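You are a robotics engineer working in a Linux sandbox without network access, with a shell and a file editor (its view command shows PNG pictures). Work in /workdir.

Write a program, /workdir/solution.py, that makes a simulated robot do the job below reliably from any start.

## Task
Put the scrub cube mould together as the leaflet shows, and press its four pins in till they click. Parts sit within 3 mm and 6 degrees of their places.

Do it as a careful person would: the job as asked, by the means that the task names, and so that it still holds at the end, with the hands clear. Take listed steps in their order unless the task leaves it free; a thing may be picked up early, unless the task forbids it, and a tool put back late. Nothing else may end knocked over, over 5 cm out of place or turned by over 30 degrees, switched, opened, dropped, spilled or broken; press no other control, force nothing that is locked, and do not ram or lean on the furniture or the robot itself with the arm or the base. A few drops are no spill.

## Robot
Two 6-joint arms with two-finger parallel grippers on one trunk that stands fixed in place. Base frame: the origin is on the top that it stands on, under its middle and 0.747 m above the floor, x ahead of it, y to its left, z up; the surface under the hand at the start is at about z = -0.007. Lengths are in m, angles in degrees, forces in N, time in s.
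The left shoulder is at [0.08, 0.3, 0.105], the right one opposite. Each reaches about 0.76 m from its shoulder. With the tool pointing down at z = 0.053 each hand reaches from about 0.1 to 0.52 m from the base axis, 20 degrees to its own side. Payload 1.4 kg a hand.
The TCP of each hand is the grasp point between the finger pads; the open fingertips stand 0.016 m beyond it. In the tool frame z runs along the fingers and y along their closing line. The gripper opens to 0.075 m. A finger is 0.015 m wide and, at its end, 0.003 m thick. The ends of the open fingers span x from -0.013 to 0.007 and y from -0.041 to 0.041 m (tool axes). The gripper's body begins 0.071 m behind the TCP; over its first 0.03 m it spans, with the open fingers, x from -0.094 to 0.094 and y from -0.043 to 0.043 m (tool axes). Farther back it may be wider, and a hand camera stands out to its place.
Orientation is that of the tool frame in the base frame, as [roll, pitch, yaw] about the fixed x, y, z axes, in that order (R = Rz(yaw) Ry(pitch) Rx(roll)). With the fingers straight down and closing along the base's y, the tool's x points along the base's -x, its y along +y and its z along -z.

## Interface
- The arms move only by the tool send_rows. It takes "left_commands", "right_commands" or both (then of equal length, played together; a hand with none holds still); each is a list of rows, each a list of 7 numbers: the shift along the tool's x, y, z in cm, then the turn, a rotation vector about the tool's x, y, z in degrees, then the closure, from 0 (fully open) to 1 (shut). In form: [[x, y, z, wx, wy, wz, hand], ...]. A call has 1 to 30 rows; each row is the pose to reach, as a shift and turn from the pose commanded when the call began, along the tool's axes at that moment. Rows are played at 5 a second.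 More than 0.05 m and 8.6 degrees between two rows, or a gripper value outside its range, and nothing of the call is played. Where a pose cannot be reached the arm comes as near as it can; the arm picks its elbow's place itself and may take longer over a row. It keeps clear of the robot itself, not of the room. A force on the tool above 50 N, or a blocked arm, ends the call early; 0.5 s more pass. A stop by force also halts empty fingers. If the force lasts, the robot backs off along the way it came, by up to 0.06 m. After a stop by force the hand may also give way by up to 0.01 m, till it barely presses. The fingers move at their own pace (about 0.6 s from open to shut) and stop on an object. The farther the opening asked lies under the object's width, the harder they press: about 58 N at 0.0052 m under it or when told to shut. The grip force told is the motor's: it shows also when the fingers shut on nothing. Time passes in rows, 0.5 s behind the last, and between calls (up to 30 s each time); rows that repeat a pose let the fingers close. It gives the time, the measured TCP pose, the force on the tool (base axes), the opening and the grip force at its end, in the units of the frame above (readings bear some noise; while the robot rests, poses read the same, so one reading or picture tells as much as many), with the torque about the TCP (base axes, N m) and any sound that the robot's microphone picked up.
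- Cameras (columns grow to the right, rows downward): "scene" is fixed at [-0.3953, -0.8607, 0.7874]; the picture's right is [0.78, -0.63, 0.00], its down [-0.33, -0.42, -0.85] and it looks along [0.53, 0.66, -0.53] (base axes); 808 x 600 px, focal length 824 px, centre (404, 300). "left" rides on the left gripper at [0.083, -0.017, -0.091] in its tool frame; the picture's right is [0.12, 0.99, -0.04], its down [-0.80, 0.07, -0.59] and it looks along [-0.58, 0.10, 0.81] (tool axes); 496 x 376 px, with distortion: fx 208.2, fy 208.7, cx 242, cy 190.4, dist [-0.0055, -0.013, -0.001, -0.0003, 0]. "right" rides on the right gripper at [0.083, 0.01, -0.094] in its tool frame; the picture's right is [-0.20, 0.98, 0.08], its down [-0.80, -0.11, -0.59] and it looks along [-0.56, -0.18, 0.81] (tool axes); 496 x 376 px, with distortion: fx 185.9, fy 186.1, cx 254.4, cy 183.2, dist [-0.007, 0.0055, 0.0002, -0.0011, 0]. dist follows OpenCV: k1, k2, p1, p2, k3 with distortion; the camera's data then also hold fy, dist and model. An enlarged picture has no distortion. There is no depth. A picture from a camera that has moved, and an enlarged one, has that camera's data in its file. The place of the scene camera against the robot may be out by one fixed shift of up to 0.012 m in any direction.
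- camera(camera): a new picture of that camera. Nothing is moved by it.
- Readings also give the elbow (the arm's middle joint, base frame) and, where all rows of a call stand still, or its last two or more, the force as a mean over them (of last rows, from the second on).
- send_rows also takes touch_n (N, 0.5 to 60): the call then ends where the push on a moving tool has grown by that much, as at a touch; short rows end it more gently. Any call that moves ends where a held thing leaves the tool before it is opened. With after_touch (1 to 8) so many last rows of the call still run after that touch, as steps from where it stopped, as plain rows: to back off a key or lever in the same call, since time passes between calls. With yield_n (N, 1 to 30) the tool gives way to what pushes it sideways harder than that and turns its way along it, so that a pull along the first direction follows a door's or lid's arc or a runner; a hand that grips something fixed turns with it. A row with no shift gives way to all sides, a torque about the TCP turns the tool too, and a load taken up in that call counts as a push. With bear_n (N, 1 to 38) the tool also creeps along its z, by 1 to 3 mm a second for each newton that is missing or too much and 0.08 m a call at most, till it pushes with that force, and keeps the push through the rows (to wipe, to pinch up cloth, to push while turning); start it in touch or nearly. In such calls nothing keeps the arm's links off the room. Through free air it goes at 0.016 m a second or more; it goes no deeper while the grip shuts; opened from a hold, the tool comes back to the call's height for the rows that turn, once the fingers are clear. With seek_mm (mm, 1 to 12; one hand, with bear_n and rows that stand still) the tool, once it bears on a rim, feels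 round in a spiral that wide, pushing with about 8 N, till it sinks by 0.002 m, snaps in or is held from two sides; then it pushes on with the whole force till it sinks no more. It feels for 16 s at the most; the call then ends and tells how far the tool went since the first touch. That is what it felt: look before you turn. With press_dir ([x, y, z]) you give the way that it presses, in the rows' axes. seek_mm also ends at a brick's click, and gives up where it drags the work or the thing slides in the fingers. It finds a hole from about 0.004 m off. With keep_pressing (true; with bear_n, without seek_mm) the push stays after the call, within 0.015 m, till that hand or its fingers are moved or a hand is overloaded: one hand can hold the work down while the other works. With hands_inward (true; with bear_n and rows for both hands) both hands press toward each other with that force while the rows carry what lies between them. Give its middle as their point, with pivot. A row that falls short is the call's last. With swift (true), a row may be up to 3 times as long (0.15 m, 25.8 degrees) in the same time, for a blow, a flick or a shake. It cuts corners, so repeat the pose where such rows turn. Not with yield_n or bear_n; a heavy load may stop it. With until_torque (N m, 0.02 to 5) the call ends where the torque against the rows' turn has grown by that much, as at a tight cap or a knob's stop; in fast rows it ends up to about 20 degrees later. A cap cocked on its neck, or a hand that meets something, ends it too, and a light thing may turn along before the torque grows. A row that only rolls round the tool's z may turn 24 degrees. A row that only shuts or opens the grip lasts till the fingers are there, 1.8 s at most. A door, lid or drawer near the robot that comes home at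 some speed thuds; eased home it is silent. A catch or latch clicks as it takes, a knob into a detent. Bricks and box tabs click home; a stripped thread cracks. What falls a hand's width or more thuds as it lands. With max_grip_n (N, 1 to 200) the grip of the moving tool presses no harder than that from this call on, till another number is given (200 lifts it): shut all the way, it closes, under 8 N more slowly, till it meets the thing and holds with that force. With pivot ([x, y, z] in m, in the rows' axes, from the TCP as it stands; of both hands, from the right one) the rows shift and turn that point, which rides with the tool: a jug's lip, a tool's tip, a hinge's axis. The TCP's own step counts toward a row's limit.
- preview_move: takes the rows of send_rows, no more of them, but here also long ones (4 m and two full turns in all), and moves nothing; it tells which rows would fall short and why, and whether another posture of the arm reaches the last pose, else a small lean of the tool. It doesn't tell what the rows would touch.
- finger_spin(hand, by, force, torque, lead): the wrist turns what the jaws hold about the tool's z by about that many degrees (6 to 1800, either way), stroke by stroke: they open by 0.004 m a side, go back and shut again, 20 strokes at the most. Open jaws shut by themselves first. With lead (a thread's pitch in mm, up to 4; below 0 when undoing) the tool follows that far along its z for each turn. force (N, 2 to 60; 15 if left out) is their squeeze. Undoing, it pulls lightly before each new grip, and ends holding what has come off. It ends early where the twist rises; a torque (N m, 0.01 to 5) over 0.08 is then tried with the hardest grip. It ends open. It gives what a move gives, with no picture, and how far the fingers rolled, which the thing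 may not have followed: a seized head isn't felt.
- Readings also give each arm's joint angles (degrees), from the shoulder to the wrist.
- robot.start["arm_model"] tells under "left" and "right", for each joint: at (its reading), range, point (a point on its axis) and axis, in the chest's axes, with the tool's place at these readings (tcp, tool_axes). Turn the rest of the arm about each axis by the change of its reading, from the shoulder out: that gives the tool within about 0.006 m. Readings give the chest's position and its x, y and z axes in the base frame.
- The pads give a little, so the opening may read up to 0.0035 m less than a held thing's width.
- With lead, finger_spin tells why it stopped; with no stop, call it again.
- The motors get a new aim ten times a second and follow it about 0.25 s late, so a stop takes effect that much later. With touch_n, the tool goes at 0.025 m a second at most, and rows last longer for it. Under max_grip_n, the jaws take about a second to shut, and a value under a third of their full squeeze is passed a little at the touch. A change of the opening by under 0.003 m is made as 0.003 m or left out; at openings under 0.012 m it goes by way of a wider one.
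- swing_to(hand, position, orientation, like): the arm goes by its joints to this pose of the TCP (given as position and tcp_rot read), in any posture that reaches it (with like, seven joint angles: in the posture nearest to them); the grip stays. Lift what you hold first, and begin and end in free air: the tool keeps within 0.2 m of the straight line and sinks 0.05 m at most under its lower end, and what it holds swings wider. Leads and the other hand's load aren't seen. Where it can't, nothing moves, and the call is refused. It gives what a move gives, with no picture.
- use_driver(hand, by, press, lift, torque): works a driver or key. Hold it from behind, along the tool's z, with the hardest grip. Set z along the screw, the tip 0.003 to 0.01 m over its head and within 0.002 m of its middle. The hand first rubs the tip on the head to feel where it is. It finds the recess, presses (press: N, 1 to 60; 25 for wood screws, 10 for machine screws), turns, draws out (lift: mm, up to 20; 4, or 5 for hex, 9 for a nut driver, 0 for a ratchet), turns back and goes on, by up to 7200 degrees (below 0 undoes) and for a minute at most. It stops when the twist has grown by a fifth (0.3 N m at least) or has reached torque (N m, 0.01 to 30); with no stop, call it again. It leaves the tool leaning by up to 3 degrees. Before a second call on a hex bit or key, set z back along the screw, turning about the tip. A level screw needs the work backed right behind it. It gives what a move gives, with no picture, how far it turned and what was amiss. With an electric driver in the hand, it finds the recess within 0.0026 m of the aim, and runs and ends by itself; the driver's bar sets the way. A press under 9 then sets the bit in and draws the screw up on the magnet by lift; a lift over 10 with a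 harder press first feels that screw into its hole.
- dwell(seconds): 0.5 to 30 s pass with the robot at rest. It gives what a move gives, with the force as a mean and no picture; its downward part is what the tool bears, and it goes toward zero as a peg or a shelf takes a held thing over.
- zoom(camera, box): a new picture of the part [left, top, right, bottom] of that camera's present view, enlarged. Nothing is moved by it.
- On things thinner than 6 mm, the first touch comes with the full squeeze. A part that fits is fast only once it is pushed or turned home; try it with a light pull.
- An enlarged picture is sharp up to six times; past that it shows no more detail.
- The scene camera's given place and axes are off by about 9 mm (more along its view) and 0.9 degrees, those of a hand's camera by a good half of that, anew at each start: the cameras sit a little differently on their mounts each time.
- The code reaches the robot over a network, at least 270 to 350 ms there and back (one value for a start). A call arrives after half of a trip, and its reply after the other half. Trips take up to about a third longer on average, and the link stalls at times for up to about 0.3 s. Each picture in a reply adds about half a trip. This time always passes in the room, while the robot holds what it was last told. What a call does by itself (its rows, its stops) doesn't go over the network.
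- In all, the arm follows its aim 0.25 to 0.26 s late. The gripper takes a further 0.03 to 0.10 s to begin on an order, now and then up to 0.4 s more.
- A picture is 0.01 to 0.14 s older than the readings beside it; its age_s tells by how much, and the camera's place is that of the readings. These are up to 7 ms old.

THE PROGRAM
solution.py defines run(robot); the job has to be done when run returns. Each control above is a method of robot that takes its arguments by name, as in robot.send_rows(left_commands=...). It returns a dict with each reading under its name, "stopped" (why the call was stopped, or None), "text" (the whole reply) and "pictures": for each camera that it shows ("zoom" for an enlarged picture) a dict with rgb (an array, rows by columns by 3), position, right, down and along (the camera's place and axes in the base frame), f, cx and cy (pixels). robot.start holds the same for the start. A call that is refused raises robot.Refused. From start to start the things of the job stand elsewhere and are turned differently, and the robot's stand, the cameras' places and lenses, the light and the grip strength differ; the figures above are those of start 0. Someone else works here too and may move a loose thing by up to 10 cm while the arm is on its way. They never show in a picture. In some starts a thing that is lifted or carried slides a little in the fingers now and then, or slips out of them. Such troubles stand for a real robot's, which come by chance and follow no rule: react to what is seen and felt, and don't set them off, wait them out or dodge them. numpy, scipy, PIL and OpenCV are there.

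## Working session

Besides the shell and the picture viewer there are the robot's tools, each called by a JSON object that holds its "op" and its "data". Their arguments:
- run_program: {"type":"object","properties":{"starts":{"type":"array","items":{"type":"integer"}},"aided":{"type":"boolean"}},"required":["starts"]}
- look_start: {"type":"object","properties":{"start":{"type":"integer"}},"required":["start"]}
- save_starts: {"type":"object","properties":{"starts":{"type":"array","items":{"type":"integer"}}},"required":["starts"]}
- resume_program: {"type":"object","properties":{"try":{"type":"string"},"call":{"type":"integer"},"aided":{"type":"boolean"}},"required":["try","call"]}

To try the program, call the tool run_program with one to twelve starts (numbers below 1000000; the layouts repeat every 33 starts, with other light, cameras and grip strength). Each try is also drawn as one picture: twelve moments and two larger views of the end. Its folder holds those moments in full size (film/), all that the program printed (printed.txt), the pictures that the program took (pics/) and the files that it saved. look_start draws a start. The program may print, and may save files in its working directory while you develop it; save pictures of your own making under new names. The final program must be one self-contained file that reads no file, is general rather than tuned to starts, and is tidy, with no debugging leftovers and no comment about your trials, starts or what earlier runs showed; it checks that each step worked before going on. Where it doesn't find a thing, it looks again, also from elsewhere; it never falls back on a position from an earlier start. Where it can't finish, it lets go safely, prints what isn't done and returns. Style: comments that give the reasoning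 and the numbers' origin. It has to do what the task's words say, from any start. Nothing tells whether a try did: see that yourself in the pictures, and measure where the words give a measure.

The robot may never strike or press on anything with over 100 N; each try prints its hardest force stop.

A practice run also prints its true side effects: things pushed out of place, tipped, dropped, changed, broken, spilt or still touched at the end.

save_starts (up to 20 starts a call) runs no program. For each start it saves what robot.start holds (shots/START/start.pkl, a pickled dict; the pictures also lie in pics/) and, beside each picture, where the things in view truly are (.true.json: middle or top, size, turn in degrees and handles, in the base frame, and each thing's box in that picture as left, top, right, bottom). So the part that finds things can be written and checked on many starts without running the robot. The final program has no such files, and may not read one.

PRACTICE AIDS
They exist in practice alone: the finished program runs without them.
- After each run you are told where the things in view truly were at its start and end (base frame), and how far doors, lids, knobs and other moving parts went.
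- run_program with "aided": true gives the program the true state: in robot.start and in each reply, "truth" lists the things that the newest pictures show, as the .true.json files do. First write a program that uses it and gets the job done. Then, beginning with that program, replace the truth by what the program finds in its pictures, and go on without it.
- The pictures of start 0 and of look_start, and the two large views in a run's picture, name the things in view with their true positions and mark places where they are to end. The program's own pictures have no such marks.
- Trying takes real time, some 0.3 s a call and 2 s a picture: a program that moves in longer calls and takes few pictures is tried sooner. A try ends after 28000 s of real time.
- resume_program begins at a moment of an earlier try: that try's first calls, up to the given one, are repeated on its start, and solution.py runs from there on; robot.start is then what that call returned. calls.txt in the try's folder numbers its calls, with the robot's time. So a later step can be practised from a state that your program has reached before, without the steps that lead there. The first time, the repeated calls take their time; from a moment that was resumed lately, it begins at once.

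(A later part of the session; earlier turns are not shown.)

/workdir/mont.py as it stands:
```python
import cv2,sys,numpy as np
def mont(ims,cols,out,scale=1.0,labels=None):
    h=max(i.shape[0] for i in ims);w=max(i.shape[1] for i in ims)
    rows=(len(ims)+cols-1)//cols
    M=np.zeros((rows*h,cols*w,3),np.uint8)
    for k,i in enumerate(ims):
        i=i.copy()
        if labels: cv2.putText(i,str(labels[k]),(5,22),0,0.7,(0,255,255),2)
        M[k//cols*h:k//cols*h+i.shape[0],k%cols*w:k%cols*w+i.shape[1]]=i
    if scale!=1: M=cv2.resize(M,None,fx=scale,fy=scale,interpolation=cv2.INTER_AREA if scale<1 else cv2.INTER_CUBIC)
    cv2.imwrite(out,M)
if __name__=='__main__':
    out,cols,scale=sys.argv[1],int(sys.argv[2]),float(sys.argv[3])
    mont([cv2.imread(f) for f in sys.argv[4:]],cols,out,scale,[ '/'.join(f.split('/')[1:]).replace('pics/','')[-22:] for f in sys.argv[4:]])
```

View /workdir/v/m.png

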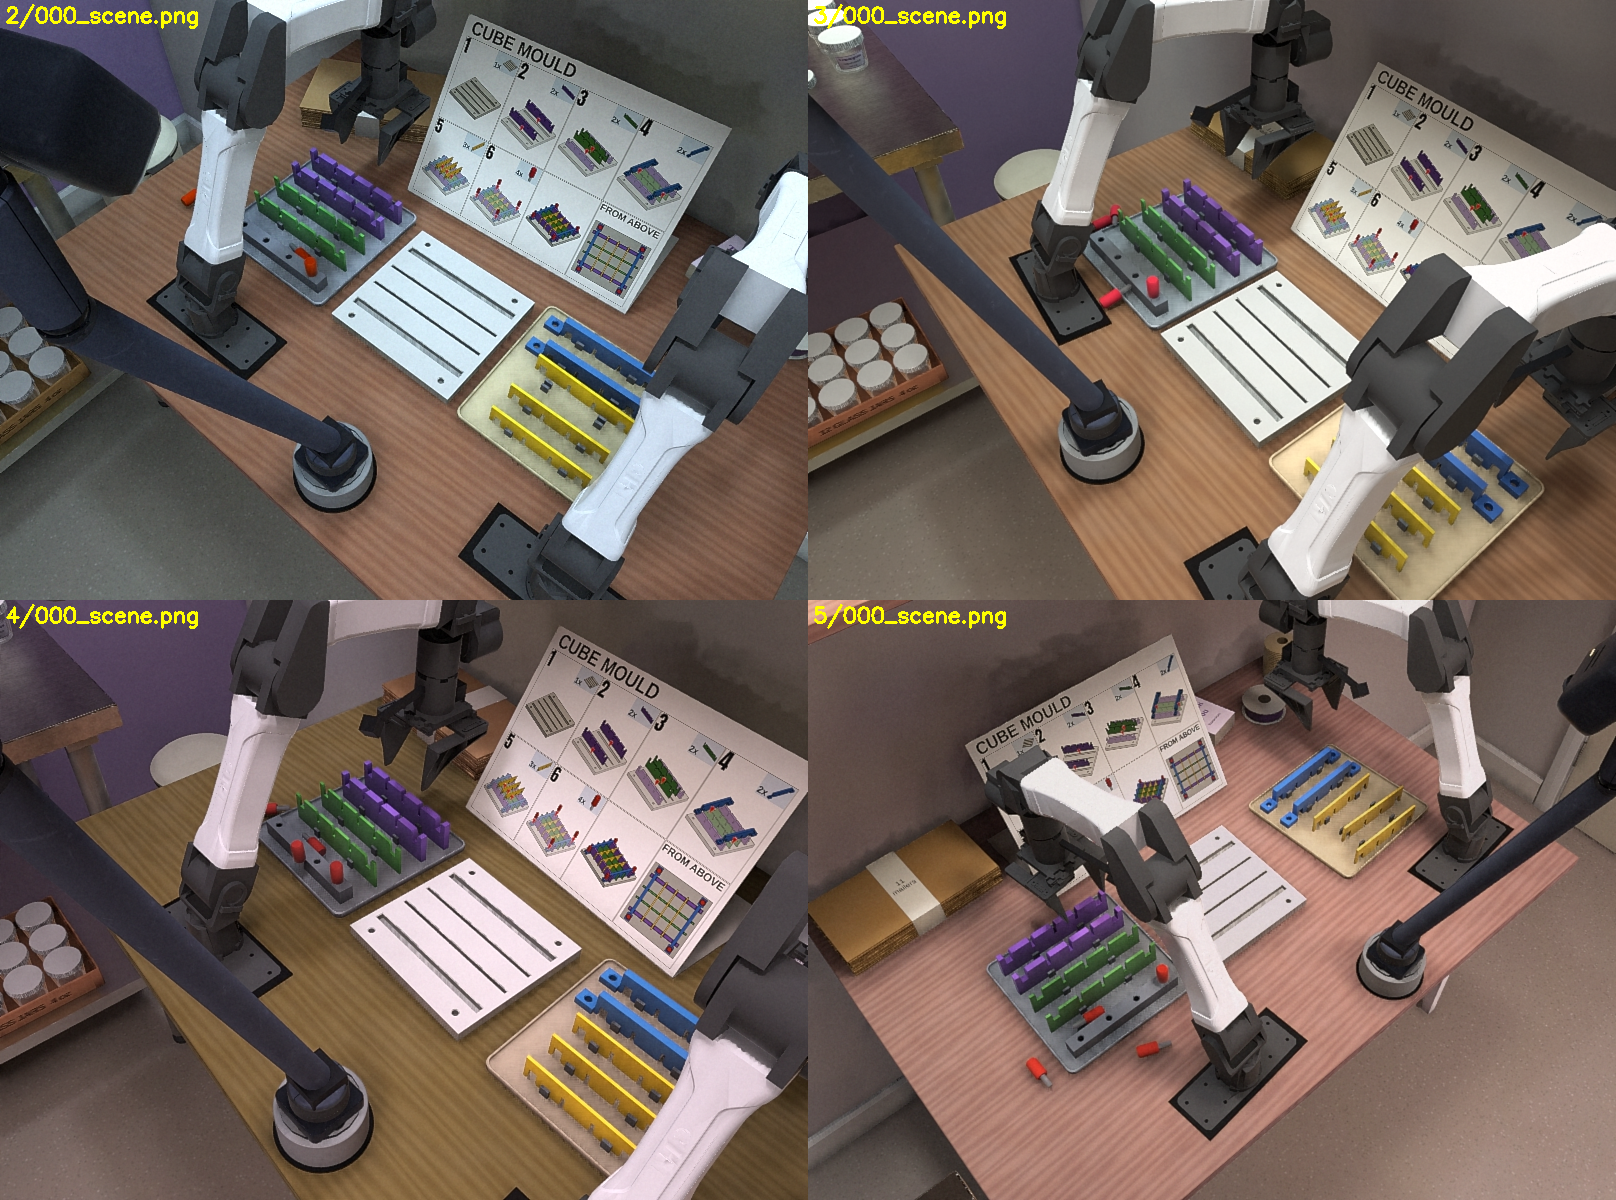

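```bash
cd /workdir && cat > solution.py <<'E'
import numpy as np, cv2, time
def run(robot):
    print([a for a in dir(robot) if not a.startswith('_')])
    print(robot.start.get('truth'))
    for b in [(470,20,808,380),(500,40,660,200),(600,90,808,270),(470,130,650,300),(620,220,760,380),(340,240,600,450),(250,150,470,330),(480,350,700,580)]:
        r=robot.zoom(camera='scene',box=list(b))
        print({k:v for k,v in r.items() if k not in('pictures','truth')})
        print({k:{a:(b if a!='rgb' else b.shape) for a,b in v.items()} for k,v in r['pictures'].items()})
    r=robot.send_rows(left_commands=[[0,0,-2,0,0,0,0],[0,0,-4,0,0,0,0]],right_commands=[[0,0,-2,0,0,0,0],[0,0,-4,0,0,0,0]])
    print({k:v for k,v in r.items() if k not in('pictures',)})
    print({k:{a:(b if a!='rgb' else b.shape) for a,b in v.items()} for k,v in r['pictures'].items()})
    r=robot.preview_move(left_commands=[[0,0,-20,0,0,0,0],[0,0,-90,0,0,0,0]])
    print(r)
    r=robot.zoom(camera='left',box=[100,0,300,150])
    print({k:{a:(b if a!='rgb' else b.shape) for a,b in v.items()} for k,v in r['pictures'].items()})
    r=robot.zoom(camera='right',box=[0,0,496,376])
    print({k:{a:(b if a!='rgb' else b.shape) for a,b in v.items()} for k,v in r['pictures'].items()})
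    r=robot.dwell(seconds=0.5)
    print(r)
E
```

```text
(no output)
```

{"op": "run_program", "data": {"starts": [4], "aided": true}}

```text
start 4: the program ran to its end; ended at 7 s after 13 calls; force stops 0; side effects: none; picture: runs/004_start4/film.png
truly, at the start (base frame, m): side wall middle [0.377, 0.325, 0.025], turned -95.0 degrees; side wall middle [0.42, 0.322, 0.025], turned 85.0 degrees; long divider middle [0.29, 0.332, 0.025], turned -95.0 degrees; long divider middle [0.333, 0.329, 0.025], turned -95.0 degrees; end wall middle [0.338, -0.186, 0.02], turned 89.0 degrees; end wall middle [0.387, -0.186, 0.02], turned 89.0 degrees; cross divider middle [0.206, -0.184, 0.02], turned 89.0 degrees; cross divider middle [0.25, -0.185, 0.02], turned 89.0 degrees; cross divider middle [0.293, -0.185, 0.02], turned 89.0 degrees; locking pin middle [0.268, 0.359, 0.011], turned 175.0 degrees; locking pin middle [0.275, 0.466, 0.009], turned 42.0 degrees; locking pin middle [0.224, 0.33, 0.032], turned 56.0 degrees; locking pin middle [0.235, 0.26, 0.032], turned -95.0 degrees; mould side tray middle [0.33, 0.329, 0.012], turned -95.0 degrees; mould end tray middle [0.297, -0.185, 0.007], turned -91.0 degrees; card pack middle [0.601, -0.253, 0.014], turned -75.0 degrees
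truly, at the end (base frame, m): side wall middle [0.377, 0.325, 0.025], turned -95.0 degrees; side wall middle [0.42, 0.322, 0.025], turned 85.0 degrees; long divider middle [0.29, 0.332, 0.025], turned -95.0 degrees; long divider middle [0.333, 0.329, 0.025], turned -95.0 degrees; end wall middle [0.338, -0.186, 0.02], turned 89.0 degrees; end wall middle [0.387, -0.186, 0.02], turned 89.0 degrees; cross divider middle [0.206, -0.184, 0.02], turned 89.0 degrees; cross divider middle [0.25, -0.185, 0.02], turned 89.0 degrees; cross divider middle [0.293, -0.185, 0.02], turned 89.0 degrees; locking pin middle [0.268, 0.359, 0.011], turned 175.0 degrees; locking pin middle [0.275, 0.466, 0.009], turned 42.0 degrees; locking pin middle [0.224, 0.33, 0.032], turned 56.0 degrees; locking pin middle [0.235, 0.26, 0.032], turned -95.0 degrees; mould side tray middle [0.33, 0.329, 0.012], turned -95.0 degrees; mould end tray middle [0.297, -0.185, 0.007], turned -91.0 degrees; card pack middle [0.601, -0.253, 0.014], turned -75.0 degrees
.0, 67.6, 87.5, 89.5, 0.4], 'right_elbow': [0.199, -0.299, 0.3411], 'chest position': [0.0001, -0.0, 0.1049], 'chest axes': [[1.0, 0.0, 0.0], [0.0, 1.0, 0.0], [0.0, 0.0, 1.0]], 'truth': [{'name': 'side wall', 'centre': [0.377, 0.325, 0.025], 'size': [0.199, 0.01, 0.047], 'yaw': -95.0, 'tilt': 0, 'foot_top_z': [0.002, 0.049]}, {'name': 'side wall', 'centre': [0.42, 0.322, 0.025], 'size': [0.199, 0.01, 0.047], 'yaw': 85.0, 'tilt': 0, 'foot_top_z': [0.002, 0.049]}, {'name': 'long divider', 'centre': [0.29, 0.332, 0.025], 'size': [0.199, 0.004, 0.047], 'yaw': -95.0, 'tilt': 0, 'foot_top_z': [0.002, 0.049]}, {'name': 'long divider', 'centre': [0.333, 0.329, 0.025], 'size': [0.199, 0.004, 0.047], 'yaw': -95.0, 'tilt': 0, 'foot_top_z': [0.002, 0.049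]}, {'name': 'end wall', 'centre': [0.338, -0.186, 0.02], 'size': [0.205, 0.02, 0.037], 'yaw': 89.0, 'tilt': 0, 'foot_top_z': [0.002, 0.039]}, {'name': 'end wall', 'centre': [0.387, -0.186, 0.02], 'size': [0.205, 0.02, 0.037], 'yaw': 89.0, 'tilt': 0, 'foot_top_z': [0.002, 0.039]}, {'name': 'cross divider', 'centre': [0.206, -0.184, 0.02], 'size': [0.152, 0.004, 0.037], 'yaw': 89.0, 'tilt': 0, 'foot_top_z': [0.002, 0.039]}, {'name': 'cross divider', 'centre': [0.25, -0.185, 0.02], 'size': [0.152, 0.004, 0.037], 'yaw': 89.0, 'tilt': 0, 'foot_top_z': [0.002, 0.039]}, {'name': 'cross divider', 'centre': [0.293, -0.185, 0.02], 'size': [0.152, 0.004, 0.037], 'yaw': 89.0, 'tilt': 0, 'foot_top_z': [0.002, 0.039]}, {'name': 'locking pin', 'centre': [0.268, 0.359, 0.011], 'size': [0.018, 0.018, 0.052], 'yaw': 175.0, 'tilt': 90, 'foot_top_z': [-0.001, 0.023]}, {'name': 'locking pin', 'centre': [0.275, 0.466, 0.009], 'size': [0.018, 0.018, 0.052], 'yaw': 42.0, 'tilt': 98, 'foot_top_z': [-0.006, 0.024]}, {'name': 'locking pin', 'centre': [0.224, 0.33, 0.032], 'size': [0.018, 0.018, 0.052], 'yaw': 56.0, 'tilt': 5, 'foot_top_z': [0.005, 0.058]}, {'name': 'locking pin', 'centre': [0.235, 0.26, 0.032], 'size': [0.018, 0.018, 0.052], 'yaw': -95.0, 'tilt': 0, 'foot_top_z': [0.006, 0.058]}, {'name': 'mould side tray', 'centre': [0.33, 0.329, 0.012], 'size': [0.233, 0.239, 0.029], 'yaw': -95.0, 'tilt': 0, 'foot_top_z': [-0.003, 0.026]}, {'name': 'mould end tray', 'centre': [0.297, -0.185, 0.007], 'size': [0.233, 0.239, 0.019], 'yaw': -91.0, 'tilt': 0, 'foot_top_z': [-0.003, 0.016]}, {'name': 'card pack', 'centre': [0.601, -0.253, 0.014], 'size': [0.078, 0.11, 0.033], 'yaw': -75.0, 'tilt': 0, 'foot_top_z': [-0.003, 0.03]}], 'pictures': {}}
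```

```bash
cd /workdir && ls runs/004_start4 runs/004_start4/*/; cat runs/004_start4/calls.txt; cut -c1-900 runs/004_start4/printed.txt | sed -n '1p;3,4p;19,23p'
```

```text
runs/004_start4:
calls.txt
film
film.png
pics
printed.txt
solution.py

runs/004_start4/film/:
00_0s.png
01_0s.png
02_0s.png
03_5s.png
04_5s.png
05_5s.png
06_5s.png
07_5s.png
08_5s.png
09_7s.png
10_7s.png
11_7s.png

runs/004_start4/pics/:
000_left.json
000_left.png
000_right.json
000_right.png
000_scene.json
000_scene.png
001_zoom.json
001_zoom.png
002_zoom.json
002_zoom.png
003_zoom.json
003_zoom.png
004_zoom.json
004_zoom.png
005_zoom.json
005_zoom.png
006_zoom.json
006_zoom.png
007_zoom.json
007_zoom.png
008_zoom.json
008_zoom.png
011_zoom.json
011_zoom.png
013_zoom.json
013_zoom.png
1 0.2 s zoom
2 0.6 s zoom
3 1.1 s zoom
4 1.5 s zoom
5 1.9 s zoom
6 2.4 s zoom
7 2.8 s zoom
8 3.3 s zoom
9 4.6 s send_rows
10 4.9 s preview_move
11 5.2 s zoom
12 5.6 s zoom
13 7.1 s dwell
['Refused', 'start']
{'stopped': None, 'text': '1.67 times; it has an f, cx and cy of its own', '1.67 times; it has an f, cx and cy of its own': ''}
{'zoom': {'position': array([-0.212 , -0.3406,  0.7761]), 'right': array([ 0.7311, -0.6822,  0.    ]), 'down': array([-0.4898, -0.5249, -0.6962]), 'along': array([ 0.475 ,  0.509 , -0.7179]), 'f': 1265.6, 'cx': 134.7, 'cy': 466.7, 'age_s': 0.047, 'rgb': (600, 808, 3)}}
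{'stopped': None, 'text': "time_s: 4.6\nleft_position: [0.3987, 0.2967, 0.1501]\nleft_tcp_rot: [-179.7, -0.1, -180.0]\nleft_force: [-5.4, -0.4, -2.0]\nleft_wrist_torque: [0.03, -0.07, 0.0]\nleft_gripper_width: 0.075\nleft_grip_force: 0.1\nleft_joint angles: [0.4, 25.9, 0.0, 66.9, 87.3, 89.7, 0.4]\nleft_elbow: [0.195, 0.2989, 0.3421]\nleft hand out of reach, approached as far as the arm can: row 2 (row 2: joint 4 at its end (1 is at the shoulder); short by 0.009 m and 0.0 degrees)\nright_position: [0.3962, -0.2959, 0.143]\nright_tcp_rot: [179.6, -1.9, -180.0]\nright_force: [-3.2, -0.2, -1.0]\nright_wrist_torque: [-0.01, -0.03, -0.03]\nright_gripper_width: 0.075\nright_grip_force: 0.2\nright_joint angles: [0.4, 26.8, 0.0, 67.5, 87.5, 89.5, 0.4]\nright_elbow: [0.199, -0.299, 0.3411]\nright hand out of reach, approached as far as the arm can: row 2 (row 2: joint 4 at its end (1 is at the sho
{}
{'stopped': None, 'text': 'left hand would fall short: row 1, 2 (row 1: joint 4 at its end (1 is at the shoulder); short by 0.199 m and 0.0 degrees; no clear posture reaches the last pose from here)', 'left hand would fall short': 'row 1, 2 (row 1: joint 4 at its end (1 is at the shoulder); short by 0.199 m and 0.0 degrees; no clear posture reaches the last pose from here)', 'truth': [{'name': 'side wall', 'centre': [0.377, 0.325, 0.025], 'size': [0.199, 0.01, 0.047], 'yaw': -95.0, 'tilt': 0, 'foot_top_z': [0.002, 0.049]}, {'name': 'side wall', 'centre': [0.42, 0.322, 0.025], 'size': [0.199, 0.01, 0.047], 'yaw': 85.0, 'tilt': 0, 'foot_top_z': [0.002, 0.049]}, {'name': 'long divider', 'centre': [0.29, 0.332, 0.025], 'size': [0.199, 0.004, 0.047], 'yaw': -95.0, 'tilt': 0, 'foot_top_z': [0.002, 0.049]}, {'name': 'long divider', 'centre': [0.333, 0.329, 0.025], 'size': [0.199, 0.004, 0.047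],
{'zoom': {'position': array([0.3149, 0.2767, 0.2432]), 'right': array([-0.1907,  0.9813, -0.0279]), 'down': array([0.7289, 0.1606, 0.6656]), 'along': array([ 0.6576,  0.1065, -0.7458]), 'f': 414.8, 'cx': 380.1, 'cy': 457.3, 'age_s': 0.034, 'rgb': (375, 496, 3)}}
{'zoom': {'position': array([ 0.3228, -0.2749,  0.2376]), 'right': array([0.1992, 0.9797, 0.0211]), 'down': array([ 0.7901, -0.1732,  0.5881]), 'along': array([ 0.5798, -0.1004, -0.8086]), 'f': 172.9, 'cx': 241.3, 'cy': 190.7, 'age_s': 0.03, 'rgb': (375, 496, 3)}}
```

```bash
cd /workdir && python3 mont.py v/m.png 2 1 runs/004_start4/pics/00{2,3,4,5}_zoom.png; python3 mont.py v/m2.png 2 1 runs/004_start4/pics/00{6,7,8}_zoom.png runs/004_start4/pics/011_zoom.png
```

```text
(no output)
```

View /workdir/v/m.png

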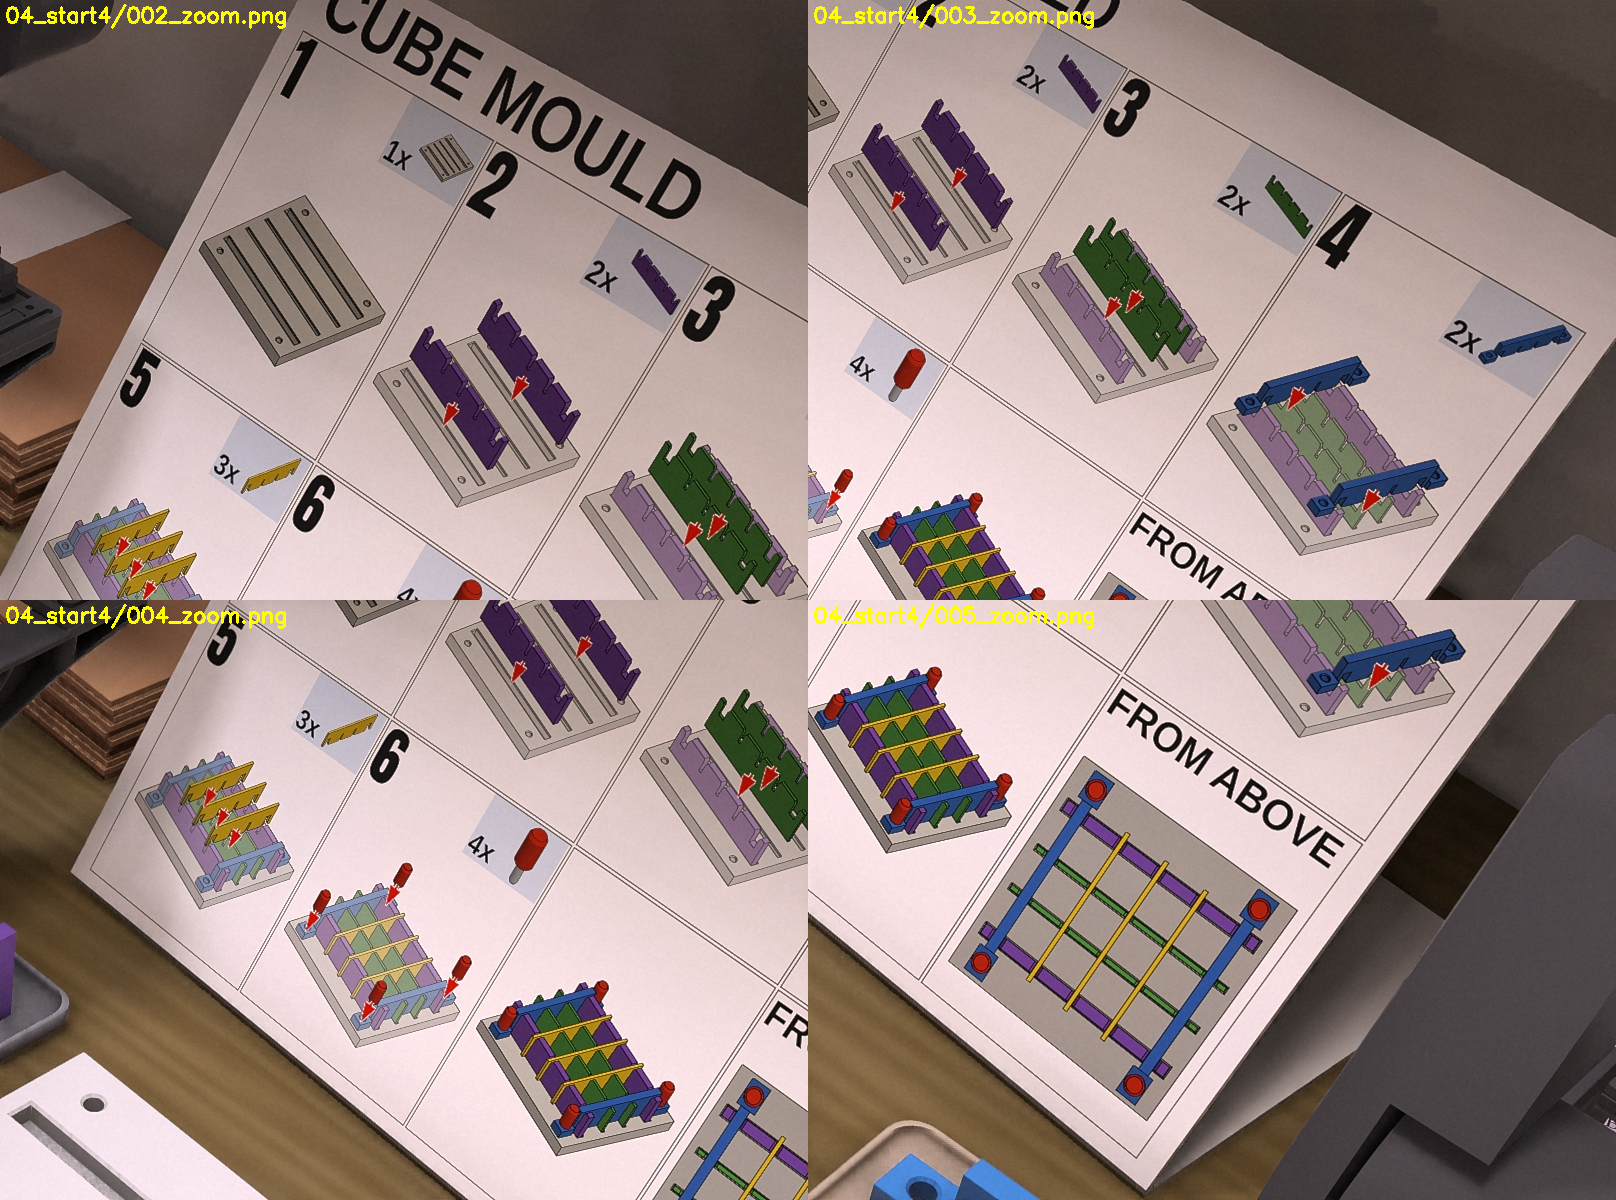

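View /workdir/v/m2.png

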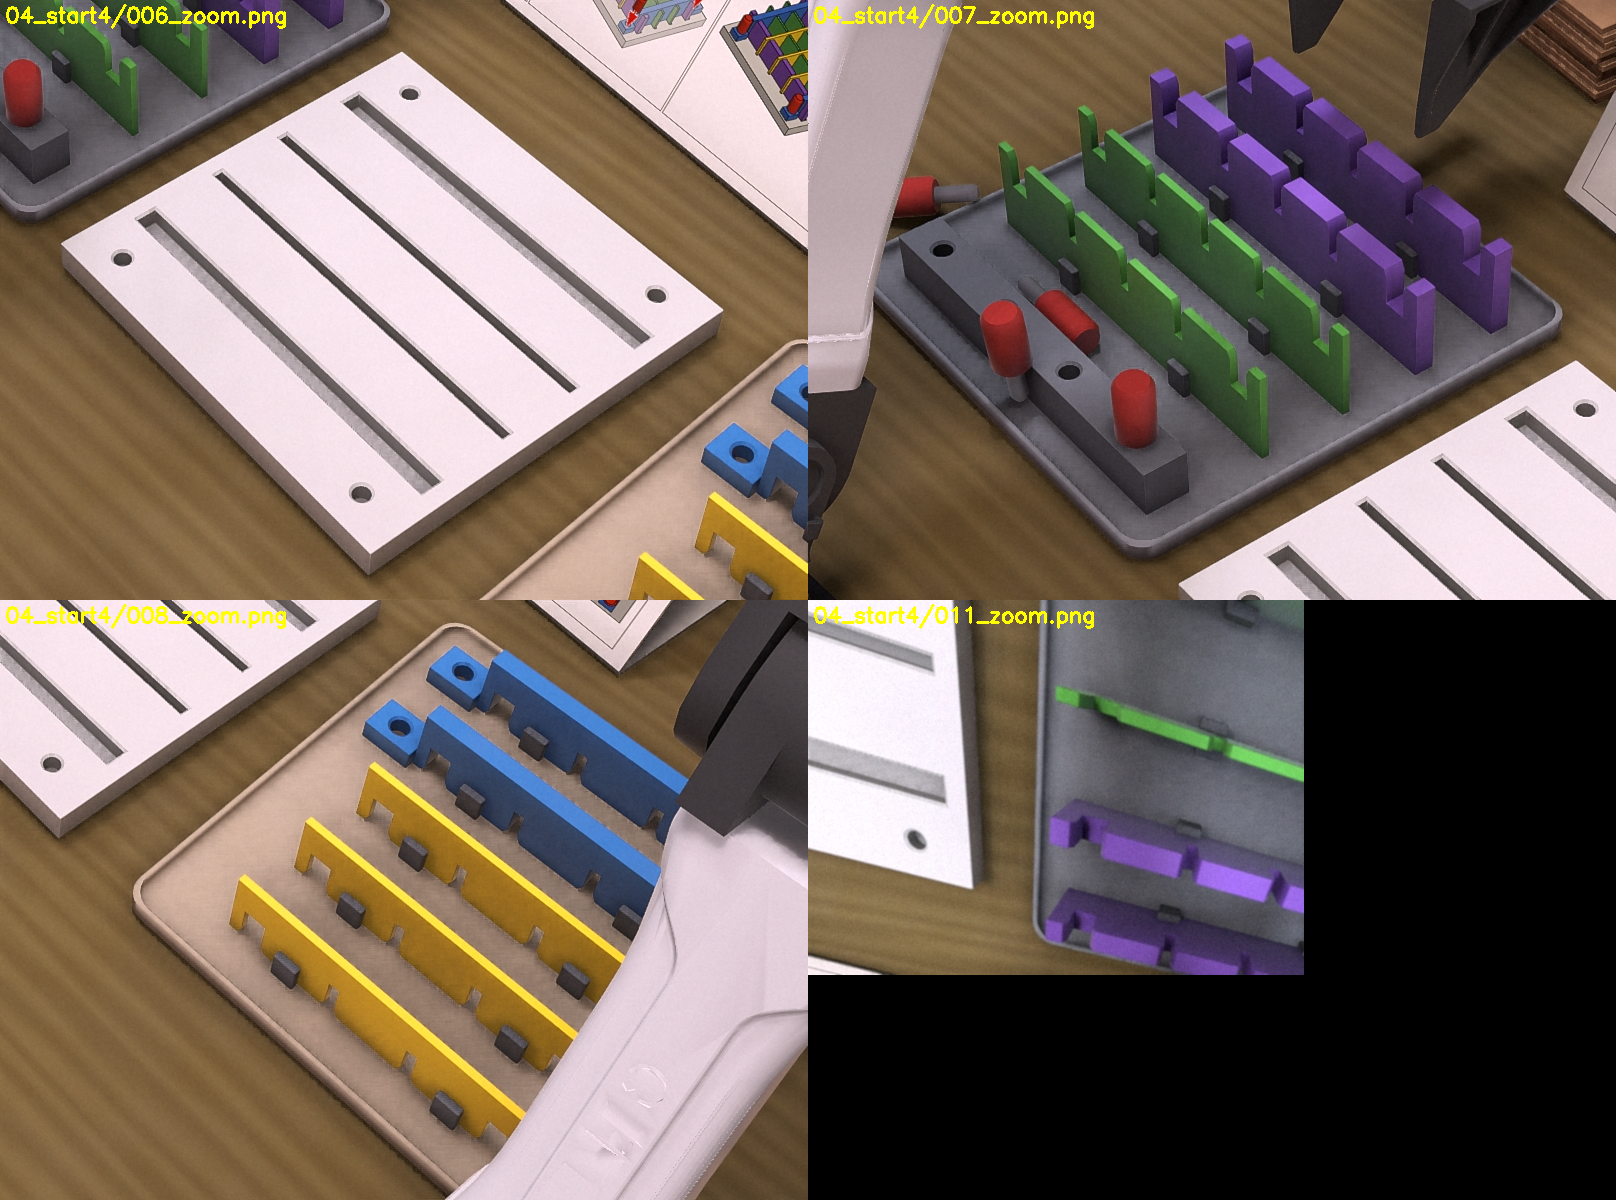

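```bash
cd /workdir && python3 mont.py v/m.png 5 0.48 $(for i in $(seq 6 25); do echo shots/$i/pics/000_scene.png; done); python3 - <<'E'
import pickle,numpy as np
from scipy.spatial.transform import Rotation as Ro
np.set_printoptions(precision=3,suppress=True,linewidth=200)
for s in range(0,40,2):
    d=pickle.load(open(f'shots/{s}/start.pkl','rb'))
    o=[]
    for h in['left','right']:
        R=Ro.from_euler('xyz',d[h+'_tcp_rot'],degrees=True).as_matrix();p=d['pictures'][h]
        o+=[R.T@(p['position']-d[h+'_position']),R.T@p['along'],round((R.T@p['right'])[0],2),p['f']]
    print(s,*o,d['pictures']['scene']['position'])
E
```

```text
0 [ 0.084 -0.018 -0.091] [-0.583  0.1    0.806] 0.12 208.2 [ 0.083  0.011 -0.095] [-0.565 -0.182  0.805] -0.2 185.9 [-0.395 -0.861  0.787]
2 [ 0.081 -0.022 -0.093] [-0.699  0.155  0.699] 0.17 208.4 [ 0.076  0.021 -0.093] [-0.698 -0.115  0.707] -0.23 182.2 [-0.207 -0.277  0.87 ]
4 [ 0.084 -0.02  -0.093] [-0.658  0.11   0.745] 0.19 166.9 [ 0.076  0.022 -0.092] [-0.606 -0.106  0.788] -0.2 175.5 [-0.212 -0.341  0.776]
6 [ 0.075 -0.02  -0.092] [-0.592  0.097  0.8  ] 0.22 188.1 [ 0.076  0.021 -0.093] [-0.627 -0.193  0.755] -0.18 230.9 [ 0.068 -0.498  0.863]
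8 [ 0.077 -0.02  -0.092] [-0.601  0.148  0.785] 0.16 217.6 [ 0.08   0.014 -0.095] [-0.626 -0.099  0.774] -0.26 198.5 [-0.117 -0.328  0.86 ]
10 [ 0.079 -0.013 -0.094] [-0.684  0.182  0.707] 0.16 201.1 [ 0.083  0.023 -0.096] [-0.632 -0.108  0.767] -0.19 185.0 [-0.172 -0.377  0.804]
12 [ 0.082 -0.023 -0.092] [-0.6    0.187  0.778] 0.23 223.7 [ 0.079  0.016 -0.095] [-0.647 -0.149  0.748] -0.28 198.4 [-0.105 -0.031  1.026]
14 [ 0.074 -0.02  -0.09 ] [-0.605  0.096  0.79 ] 0.15 218.4 [ 0.078  0.017 -0.094] [-0.591 -0.15   0.793] -0.23 162.8 [-0.132 -0.333  0.875]
16 [ 0.079 -0.019 -0.093] [-0.625  0.172  0.761] 0.26 175.2 [ 0.082  0.012 -0.092] [-0.581 -0.089  0.809] -0.17 216.1 [-0.21  -0.366  0.832]
18 [ 0.085 -0.014 -0.092] [-0.664  0.126  0.737] 0.13 209.4 [ 0.078  0.012 -0.092] [-0.683 -0.207  0.7  ] -0.3 170.0 [-0.19  -0.348  0.873]
20 [ 0.075 -0.022 -0.092] [-0.623  0.192  0.758] 0.26 217.3 [ 0.081  0.018 -0.095] [-0.61  -0.069  0.789] -0.12 221.2 [-0.038 -0.717  1.13 ]
22 [ 0.08  -0.023 -0.09 ] [-0.621  0.148  0.77 ] 0.18 195.5 [ 0.085  0.022 -0.094] [-0.674 -0.135  0.727] -0.19 207.5 [-0.174  0.829  0.969]
24 [ 0.08  -0.017 -0.093] [-0.663  0.173  0.728] 0.2 186.3 [ 0.081  0.015 -0.096] [-0.643 -0.159  0.749] -0.22 192.9 [-0.02 -0.37  0.92]
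26 [ 0.079 -0.019 -0.094] [-0.607  0.078  0.791] 0.12 181.1 [ 0.084  0.019 -0.093] [-0.609 -0.107  0.786] -0.22 176.2 [-0.189  0.644  0.837]
28 [ 0.08  -0.02  -0.091] [-0.667  0.113  0.736] 0.16 187.4 [ 0.084  0.011 -0.091] [-0.619 -0.16   0.769] -0.2 204.7 [-0.015 -0.53   0.817]
30 [ 0.083 -0.016 -0.092] [-0.625  0.174  0.761] 0.3 169.3 [ 0.087  0.013 -0.095] [-0.59  -0.09   0.803] -0.1 209.6 [ 0.137 -0.443  0.881]
32 [ 0.081 -0.024 -0.088] [-0.699  0.087  0.71 ] 0.19 177.2 [ 0.077  0.019 -0.094] [-0.686 -0.158  0.711] -0.16 197.3 [-0.17  -0.451  0.713]
34 [ 0.079 -0.013 -0.094] [-0.669  0.196  0.717] 0.27 203.3 [ 0.083  0.019 -0.092] [-0.648 -0.192  0.737] -0.21 192.8 [-0.275 -0.42   0.697]
36 [ 0.081 -0.016 -0.094] [-0.606  0.121  0.786] 0.25 237.5 [ 0.082  0.022 -0.094] [-0.588 -0.162  0.792] -0.2 214.7 [-0.697 -0.975  1.065]
38 [ 0.079 -0.011 -0.091] [-0.627  0.175  0.759] 0.24 206.8 [ 0.078  0.011 -0.092] [-0.627 -0.148  0.765] -0.2 193.3 [-0.291  0.67   0.642]
```

View /workdir/v/m.png

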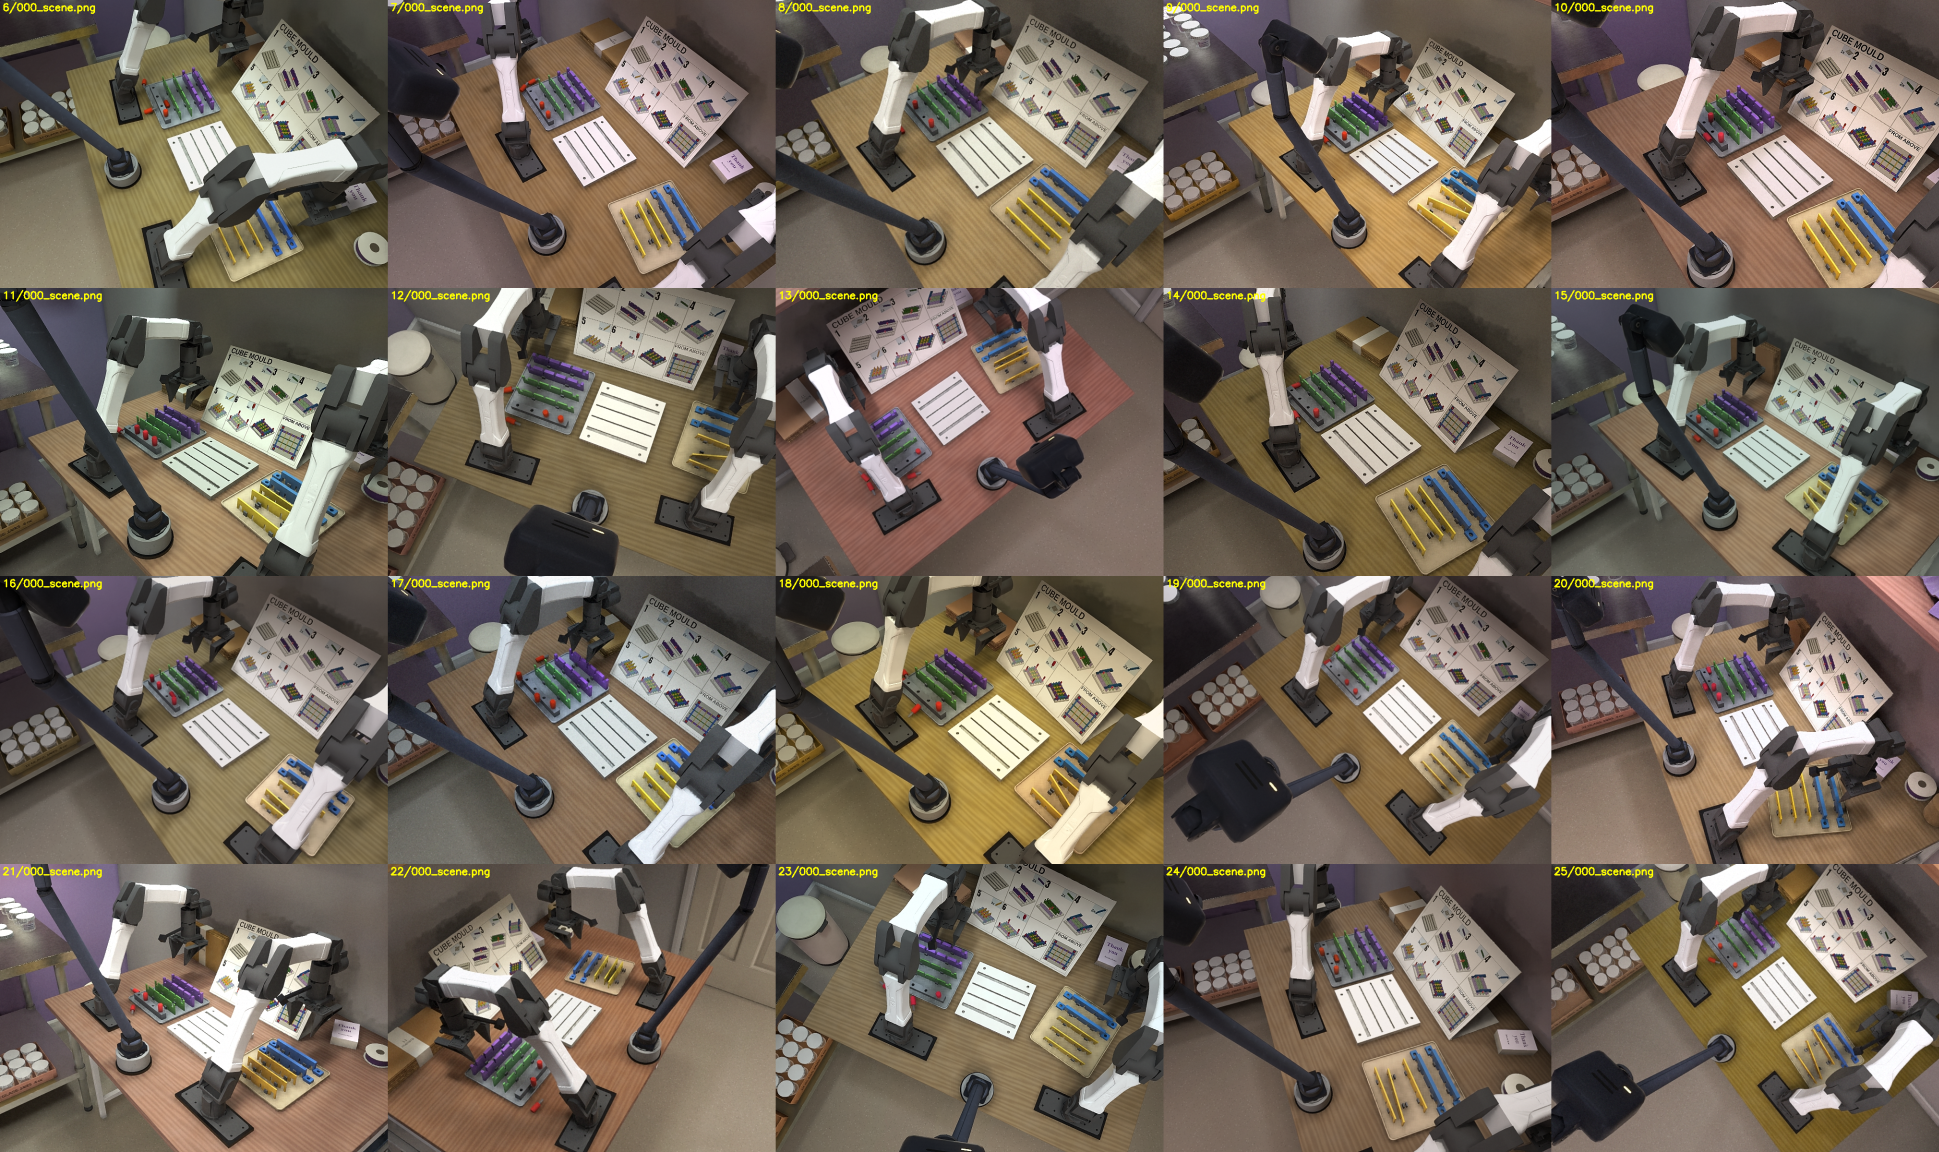

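```bash
cd /workdir && mkdir -p src && cat > src/a_kin.py <<'E'
import math
import cv2
import numpy as np
from scipy.spatial.transform import Rotation


def rot(v):
    return cv2.Rodrigues(np.asarray(v, float).reshape(3, 1))[0]


def rotvec(R):
    return Rotation.from_matrix(R).as_rotvec()


def frame(R=None, p=(0, 0, 0)):
    T = np.eye(4)
    if R is not None:
        T[:3, :3] = R
    T[:3, 3] = p
    return T


def inv(T):
    return frame(T[:3, :3].T, -T[:3, :3].T @ T[:3, 3])


def apply(T, P):
    return np.asarray(P, float) @ T[:3, :3].T + T[:3, 3]


def rz(deg):
    return rot([0, 0, math.radians(deg)])


def down(yaw, lean=0.0):
    """Fingers down, tool x (the camera's side) toward yaw; lean > 0 swings the fingertips toward tool x."""
    return rz(yaw) @ np.diag([1.0, -1.0, -1.0]) @ rot([0, math.radians(lean), 0])


JOINTS = [0, 1, 3, 4, 5, 6]


class Chain:
    def __init__(self, start, hand):
        m = start["arm_model"][hand]
        chest = frame(np.array(start["chest axes"], float).T, start["chest position"])
        self.q0 = np.radians(np.array(m["at"])[JOINTS])
        self.range = np.radians(np.array(m["range"])[JOINTS])
        self.points = apply(chest, np.array(m["point"])[JOINTS])
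        axes = np.array(m["axis"])[JOINTS] @ chest[:3, :3].T
        self.axes = axes / np.linalg.norm(axes, axis=1)[:, None]
        self.tool = chest @ frame(Rotation.from_matrix(np.array(m["tool_axes"]).T).as_matrix(), m["tcp"])

    def fk(self, q):
        R, p = np.eye(3), np.zeros(3)
        points, axes = np.empty((6, 3)), np.empty((6, 3))
        for i in range(6):
            points[i], axes[i] = R @ self.points[i] + p, R @ self.axes[i]
            R = R @ rot(self.axes[i] * (q[i] - self.q0[i]))
            p = points[i] - R @ self.points[i]
        return frame(R, p) @ self.tool, points, axes

    def jac(self, q):
        T, points, axes = self.fk(q)
        return T, np.vstack([np.cross(axes, T[:3, 3] - points).T, axes.T])

    def ik(self, goal, q):
        q = np.array(q, float)
        for _ in range(60):
            T, J = self.jac(q)
            e = np.r_[goal[:3, 3] - T[:3, 3], rotvec(goal[:3, :3] @ T[:3, :3].T)]
            if np.abs(e).max() < 1e-6:
                return q
            step = np.linalg.solve(J.T @ J + 1e-6 * np.eye(6), J.T @ e)
            q += step * min(1.0, 0.4 / np.abs(step).max())
        return None
E
cat > src/z_log.py <<'E'


import pickle as _pickle, time as _time
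class _Logged:
    def __init__(self, robot):
        self._r = robot; self.start = robot.start; self.Refused = robot.Refused
        self.log = [('start', {}, self._strip(robot.start))]
        self.notes = []
    def _strip(self, r):
        o = dict(r)
        o['pictures'] = {k: {a: b for a, b in v.items() if a != 'rgb'} for k, v in r.get('pictures', {}).items()}
        return o
    def __getattr__(self, name):
        f = getattr(self._r, name)
        def g(**kw):
            try:
                r = f(**kw)
            except Exception as e:
                self.log.append((name, kw, {'refused': str(e)})); raise
            self.log.append((name, kw, self._strip(r)))
            return r
        return g
_run = run
_L = None
def dbg(*a):
    print('[%d]' % (len(_L.log) - 1), *a)
def keep(name, **kw):
    import copy
    _L.notes.append((len(_L.log) - 1, name, copy.deepcopy(kw)))
def run(robot):
    global _L
    np.set_printoptions(precision=2, suppress=True, linewidth=200)
    L = _L = _Logged(robot); t0 = _time.time(); c0 = _time.process_time()
    try:
        _run(L)
    finally:
        _pickle.dump((L.log, L.notes), open('log.pkl', 'wb'))
        print('wall %.0f cpu %.0f calls %d' % (_time.time() - t0, _time.process_time() - c0, len(L.log)))
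        print(' ' * 3000)
E
python3 - <<'E'
import pickle,sys
sys.path.insert(0,'src')
from a_kin import *
np.set_printoptions(precision=4,suppress=True,linewidth=200)
for s in [0,1,2]:
  d=pickle.load(open(f'shots/{s}/start.pkl','rb'))
  for h in['left','right']:
    c=Chain(d,h)
    T,P,A=c.fk(np.radians([0,0,90,90,90,0]))
    if s==0: print(T);print(np.c_[P,A])
    print(T[:3,3],d[h+'_position'],d[h+'_tcp_rot'],d['chest position'])
c=Chain(d,'left')
# max height with tool down by yaw
for (x,y) in [(0.2,0.3),(0.3,0.3),(0.44,0.33),(0.25,0.05),(0.37,0.05),(0.37,-0.05),(0.22,0.13),(0.4,-0.12)]:
  o=[]
  for yaw in [180,135,90,45,0,-45,-90,-135]:
    best=None
    for z in np.arange(0.0,0.3,0.005):
        q=c.ik(frame(down(yaw),[x,y,z]),c.q0)
        if q is not None:
            q[5]=(q[5]+np.pi)%(2*np.pi)-np.pi
        if q is not None and np.all(q>c.range[:,0]) and np.all(q<c.range[:,1]): best=(round(float(z),3),int(np.degrees(q[5])))
    o.append((yaw,best))
  print(x,y,o)
E
```

```text
[[-1.     -0.0001 -0.0001  0.2809]
 [-0.0001  1.     -0.      0.3001]
 [ 0.0001 -0.     -1.      0.1886]
 [ 0.      0.      0.      1.    ]]
[[ 0.0599  0.3001  0.064   0.      0.     -1.    ]
 [ 0.0799  0.3     0.1049 -0.0001  1.      0.    ]
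 [ 0.0799  0.3     0.369  -0.0001  1.     -0.    ]
 [ 0.3249  0.3001  0.429  -0.0001  1.     -0.    ]
 [ 0.3643  0.3002  0.3549  1.      0.0001 -0.0001]
 [ 0.3248  0.3002  0.3196  0.0001  0.      1.    ]]
[0.2809 0.3001 0.1886] [0.3973, 0.2961, 0.1128] [-179.5, -1.2, 179.9] [-0.0001, 0.0001, 0.1049]
[[-1.     -0.0001  0.      0.2809]
 [-0.0001  1.     -0.     -0.2999]
 [-0.     -0.     -1.      0.1886]
 [ 0.      0.      0.      1.    ]]
[[ 0.0599 -0.2999  0.064   0.      0.      1.    ]
 [ 0.0799 -0.2998  0.1049 -0.0001  1.      0.    ]
 [ 0.0799 -0.2999  0.369  -0.0001  1.     -0.    ]
 [ 0.3249 -0.2999  0.4289 -0.0001  1.     -0.    ]
 [ 0.3644 -0.2999  0.3549 -1.     -0.0001 -0.    ]
 [ 0.3249 -0.2999  0.3197  0.     -0.     -1.    ]]
[ 0.2809 -0.2999  0.1886] [0.3984, -0.2964, 0.1184] [179.7, -1.8, 179.9] [-0.0001, 0.0001, 0.1049]
[0.2812 0.3    0.1886] [0.3956, 0.2961, 0.1154] [-179.6, -1.6, -180.0] [0.0002, 0.0001, 0.1049]
[ 0.2812 -0.2999  0.1886] [0.3978, -0.2958, 0.1167] [179.5, -2.0, -179.9] [0.0002, 0.0001, 0.1049]
[0.281  0.3001 0.1888] [0.3978, 0.2963, 0.1117] [-179.7, -1.1, -179.9] [-0.0, 0.0001, 0.1051]
[ 0.2809 -0.2998  0.1889] [0.3976, -0.2968, 0.1185] [179.8, -2.0, 179.8] [-0.0, 0.0001, 0.1051]
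0.2 0.3 [(180, (0.165, 0)), (135, (0.16, -34)), (90, (0.15, -72)), (45, None), (0, None), (-45, None), (-90, (0.15, 72)), (-135, (0.16, 34))]
0.3 0.3 [(180, (0.175, 0)), (135, (0.18, -38)), (90, (0.175, -79)), (45, None), (0, None), (-45, None), (-90, (0.175, 79)), (-135, (0.18, 38))]
0.44 0.33 [(180, (0.125, -4)), (135, (0.135, -44)), (90, (0.15, -87)), (45, None), (0, None), (-45, None), (-90, (0.15, 79)), (-135, (0.13, 36))]
0.25 0.05 [(180, (0.165, 46)), (135, (0.16, 6)), (90, (0.165, -32)), (45, (0.17, -74)), (0, None), (-45, None), (-90, None), (-135, (0.175, 89))]
0.37 0.05 [(180, (0.12, 35)), (135, (0.11, -5)), (90, (0.125, -46)), (45, (0.145, -89)), (0, None), (-45, None), (-90, None), (-135, (0.14, 77))]
0.37 -0.05 [(180, (0.04, 44)), (135, (0.015, 3)), (90, (0.035, -38)), (45, (0.08, -81)), (0, None), (-45, None), (-90, None), (-135, (0.085, 88))]
0.22 0.13 [(180, (0.18, 39)), (135, (0.18, 1)), (90, (0.18, -36)), (45, (0.175, -77)), (0, None), (-45, None), (-90, None), (-135, (0.175, 81))]
0.4 -0.12 [(180, None), (135, None), (90, None), (45, None), (0, None), (-45, None), (-90, None), (-135, None)]
```

```bash
cd /workdir && cat > build.sh <<'E'
#!/bin/bash
# usage: build.sh file1 file2 ... -> dev solution.py with logger
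cat "$@" src/z_log.py > solution.py && python3 -m py_compile solution.py
E
chmod +x build.sh; mkdir -p exp; cat > exp/e1.py <<'E'

def run(robot):
    s=robot.start['pictures']['scene']
    def pix(P):
        d=np.array(P)-s['position']; z=d@s['along']
        return s['cx']+s['f']*(d@s['right'])/z, s['cy']+s['f']*(d@s['down'])/z
    def z6(P,k=6):
        u,v=pix(P); w,h=404/k,300/k
        robot.zoom(camera='scene',box=[u-w,v-h,u+w,v+h])
    def go(h,p,yaw,lean=0):
        e=Rotation.from_matrix(down(yaw,lean)).as_euler('xyz',degrees=True)
        try:
            r=robot.swing_to(hand=h,position=list(p),orientation=list(e))
            dbg(h,p,e,r['text'].replace('\n',' | '))
        except robot.Refused as ex: dbg('refused',ex)
    go('left',(0.2,0.55,0.15),-120)
    go('right',(0.06,-0.6,0.15),90)
    robot.camera(camera='scene')
    for P in [(0.31,0.28,0.03),(0.31,0.38,0.03),(0.4,0.27,0.03),(0.4,0.37,0.03),(0.24,0.29,0.03),(0.25,0.35,0.02),(0.36,-0.13,0.02),(0.36,-0.24,0.02),(0.23,-0.14,0.02),(0.23,-0.22,0.02),(0.23,0.0,0.015),(0.37,0.0,0.015),(0.23,0.14,0.015),(0.37,0.14,0.015)]:
        z6(P)
    robot.zoom(camera='scene',box=[632,250,752,362])
    go('left',(0.3,0.1,0.15),140)
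    z6((0.3,0.1,0.27),1.7)
    go('left',(0.3,0.1,0.15),48)
    z6((0.3,0.1,0.27),1.7)
    go('left',(0.3,0.1,0.15),228)
    z6((0.3,0.1,0.27),1.7)
E
./build.sh src/a_kin.py exp/e1.py
```

```text
(no output)
```

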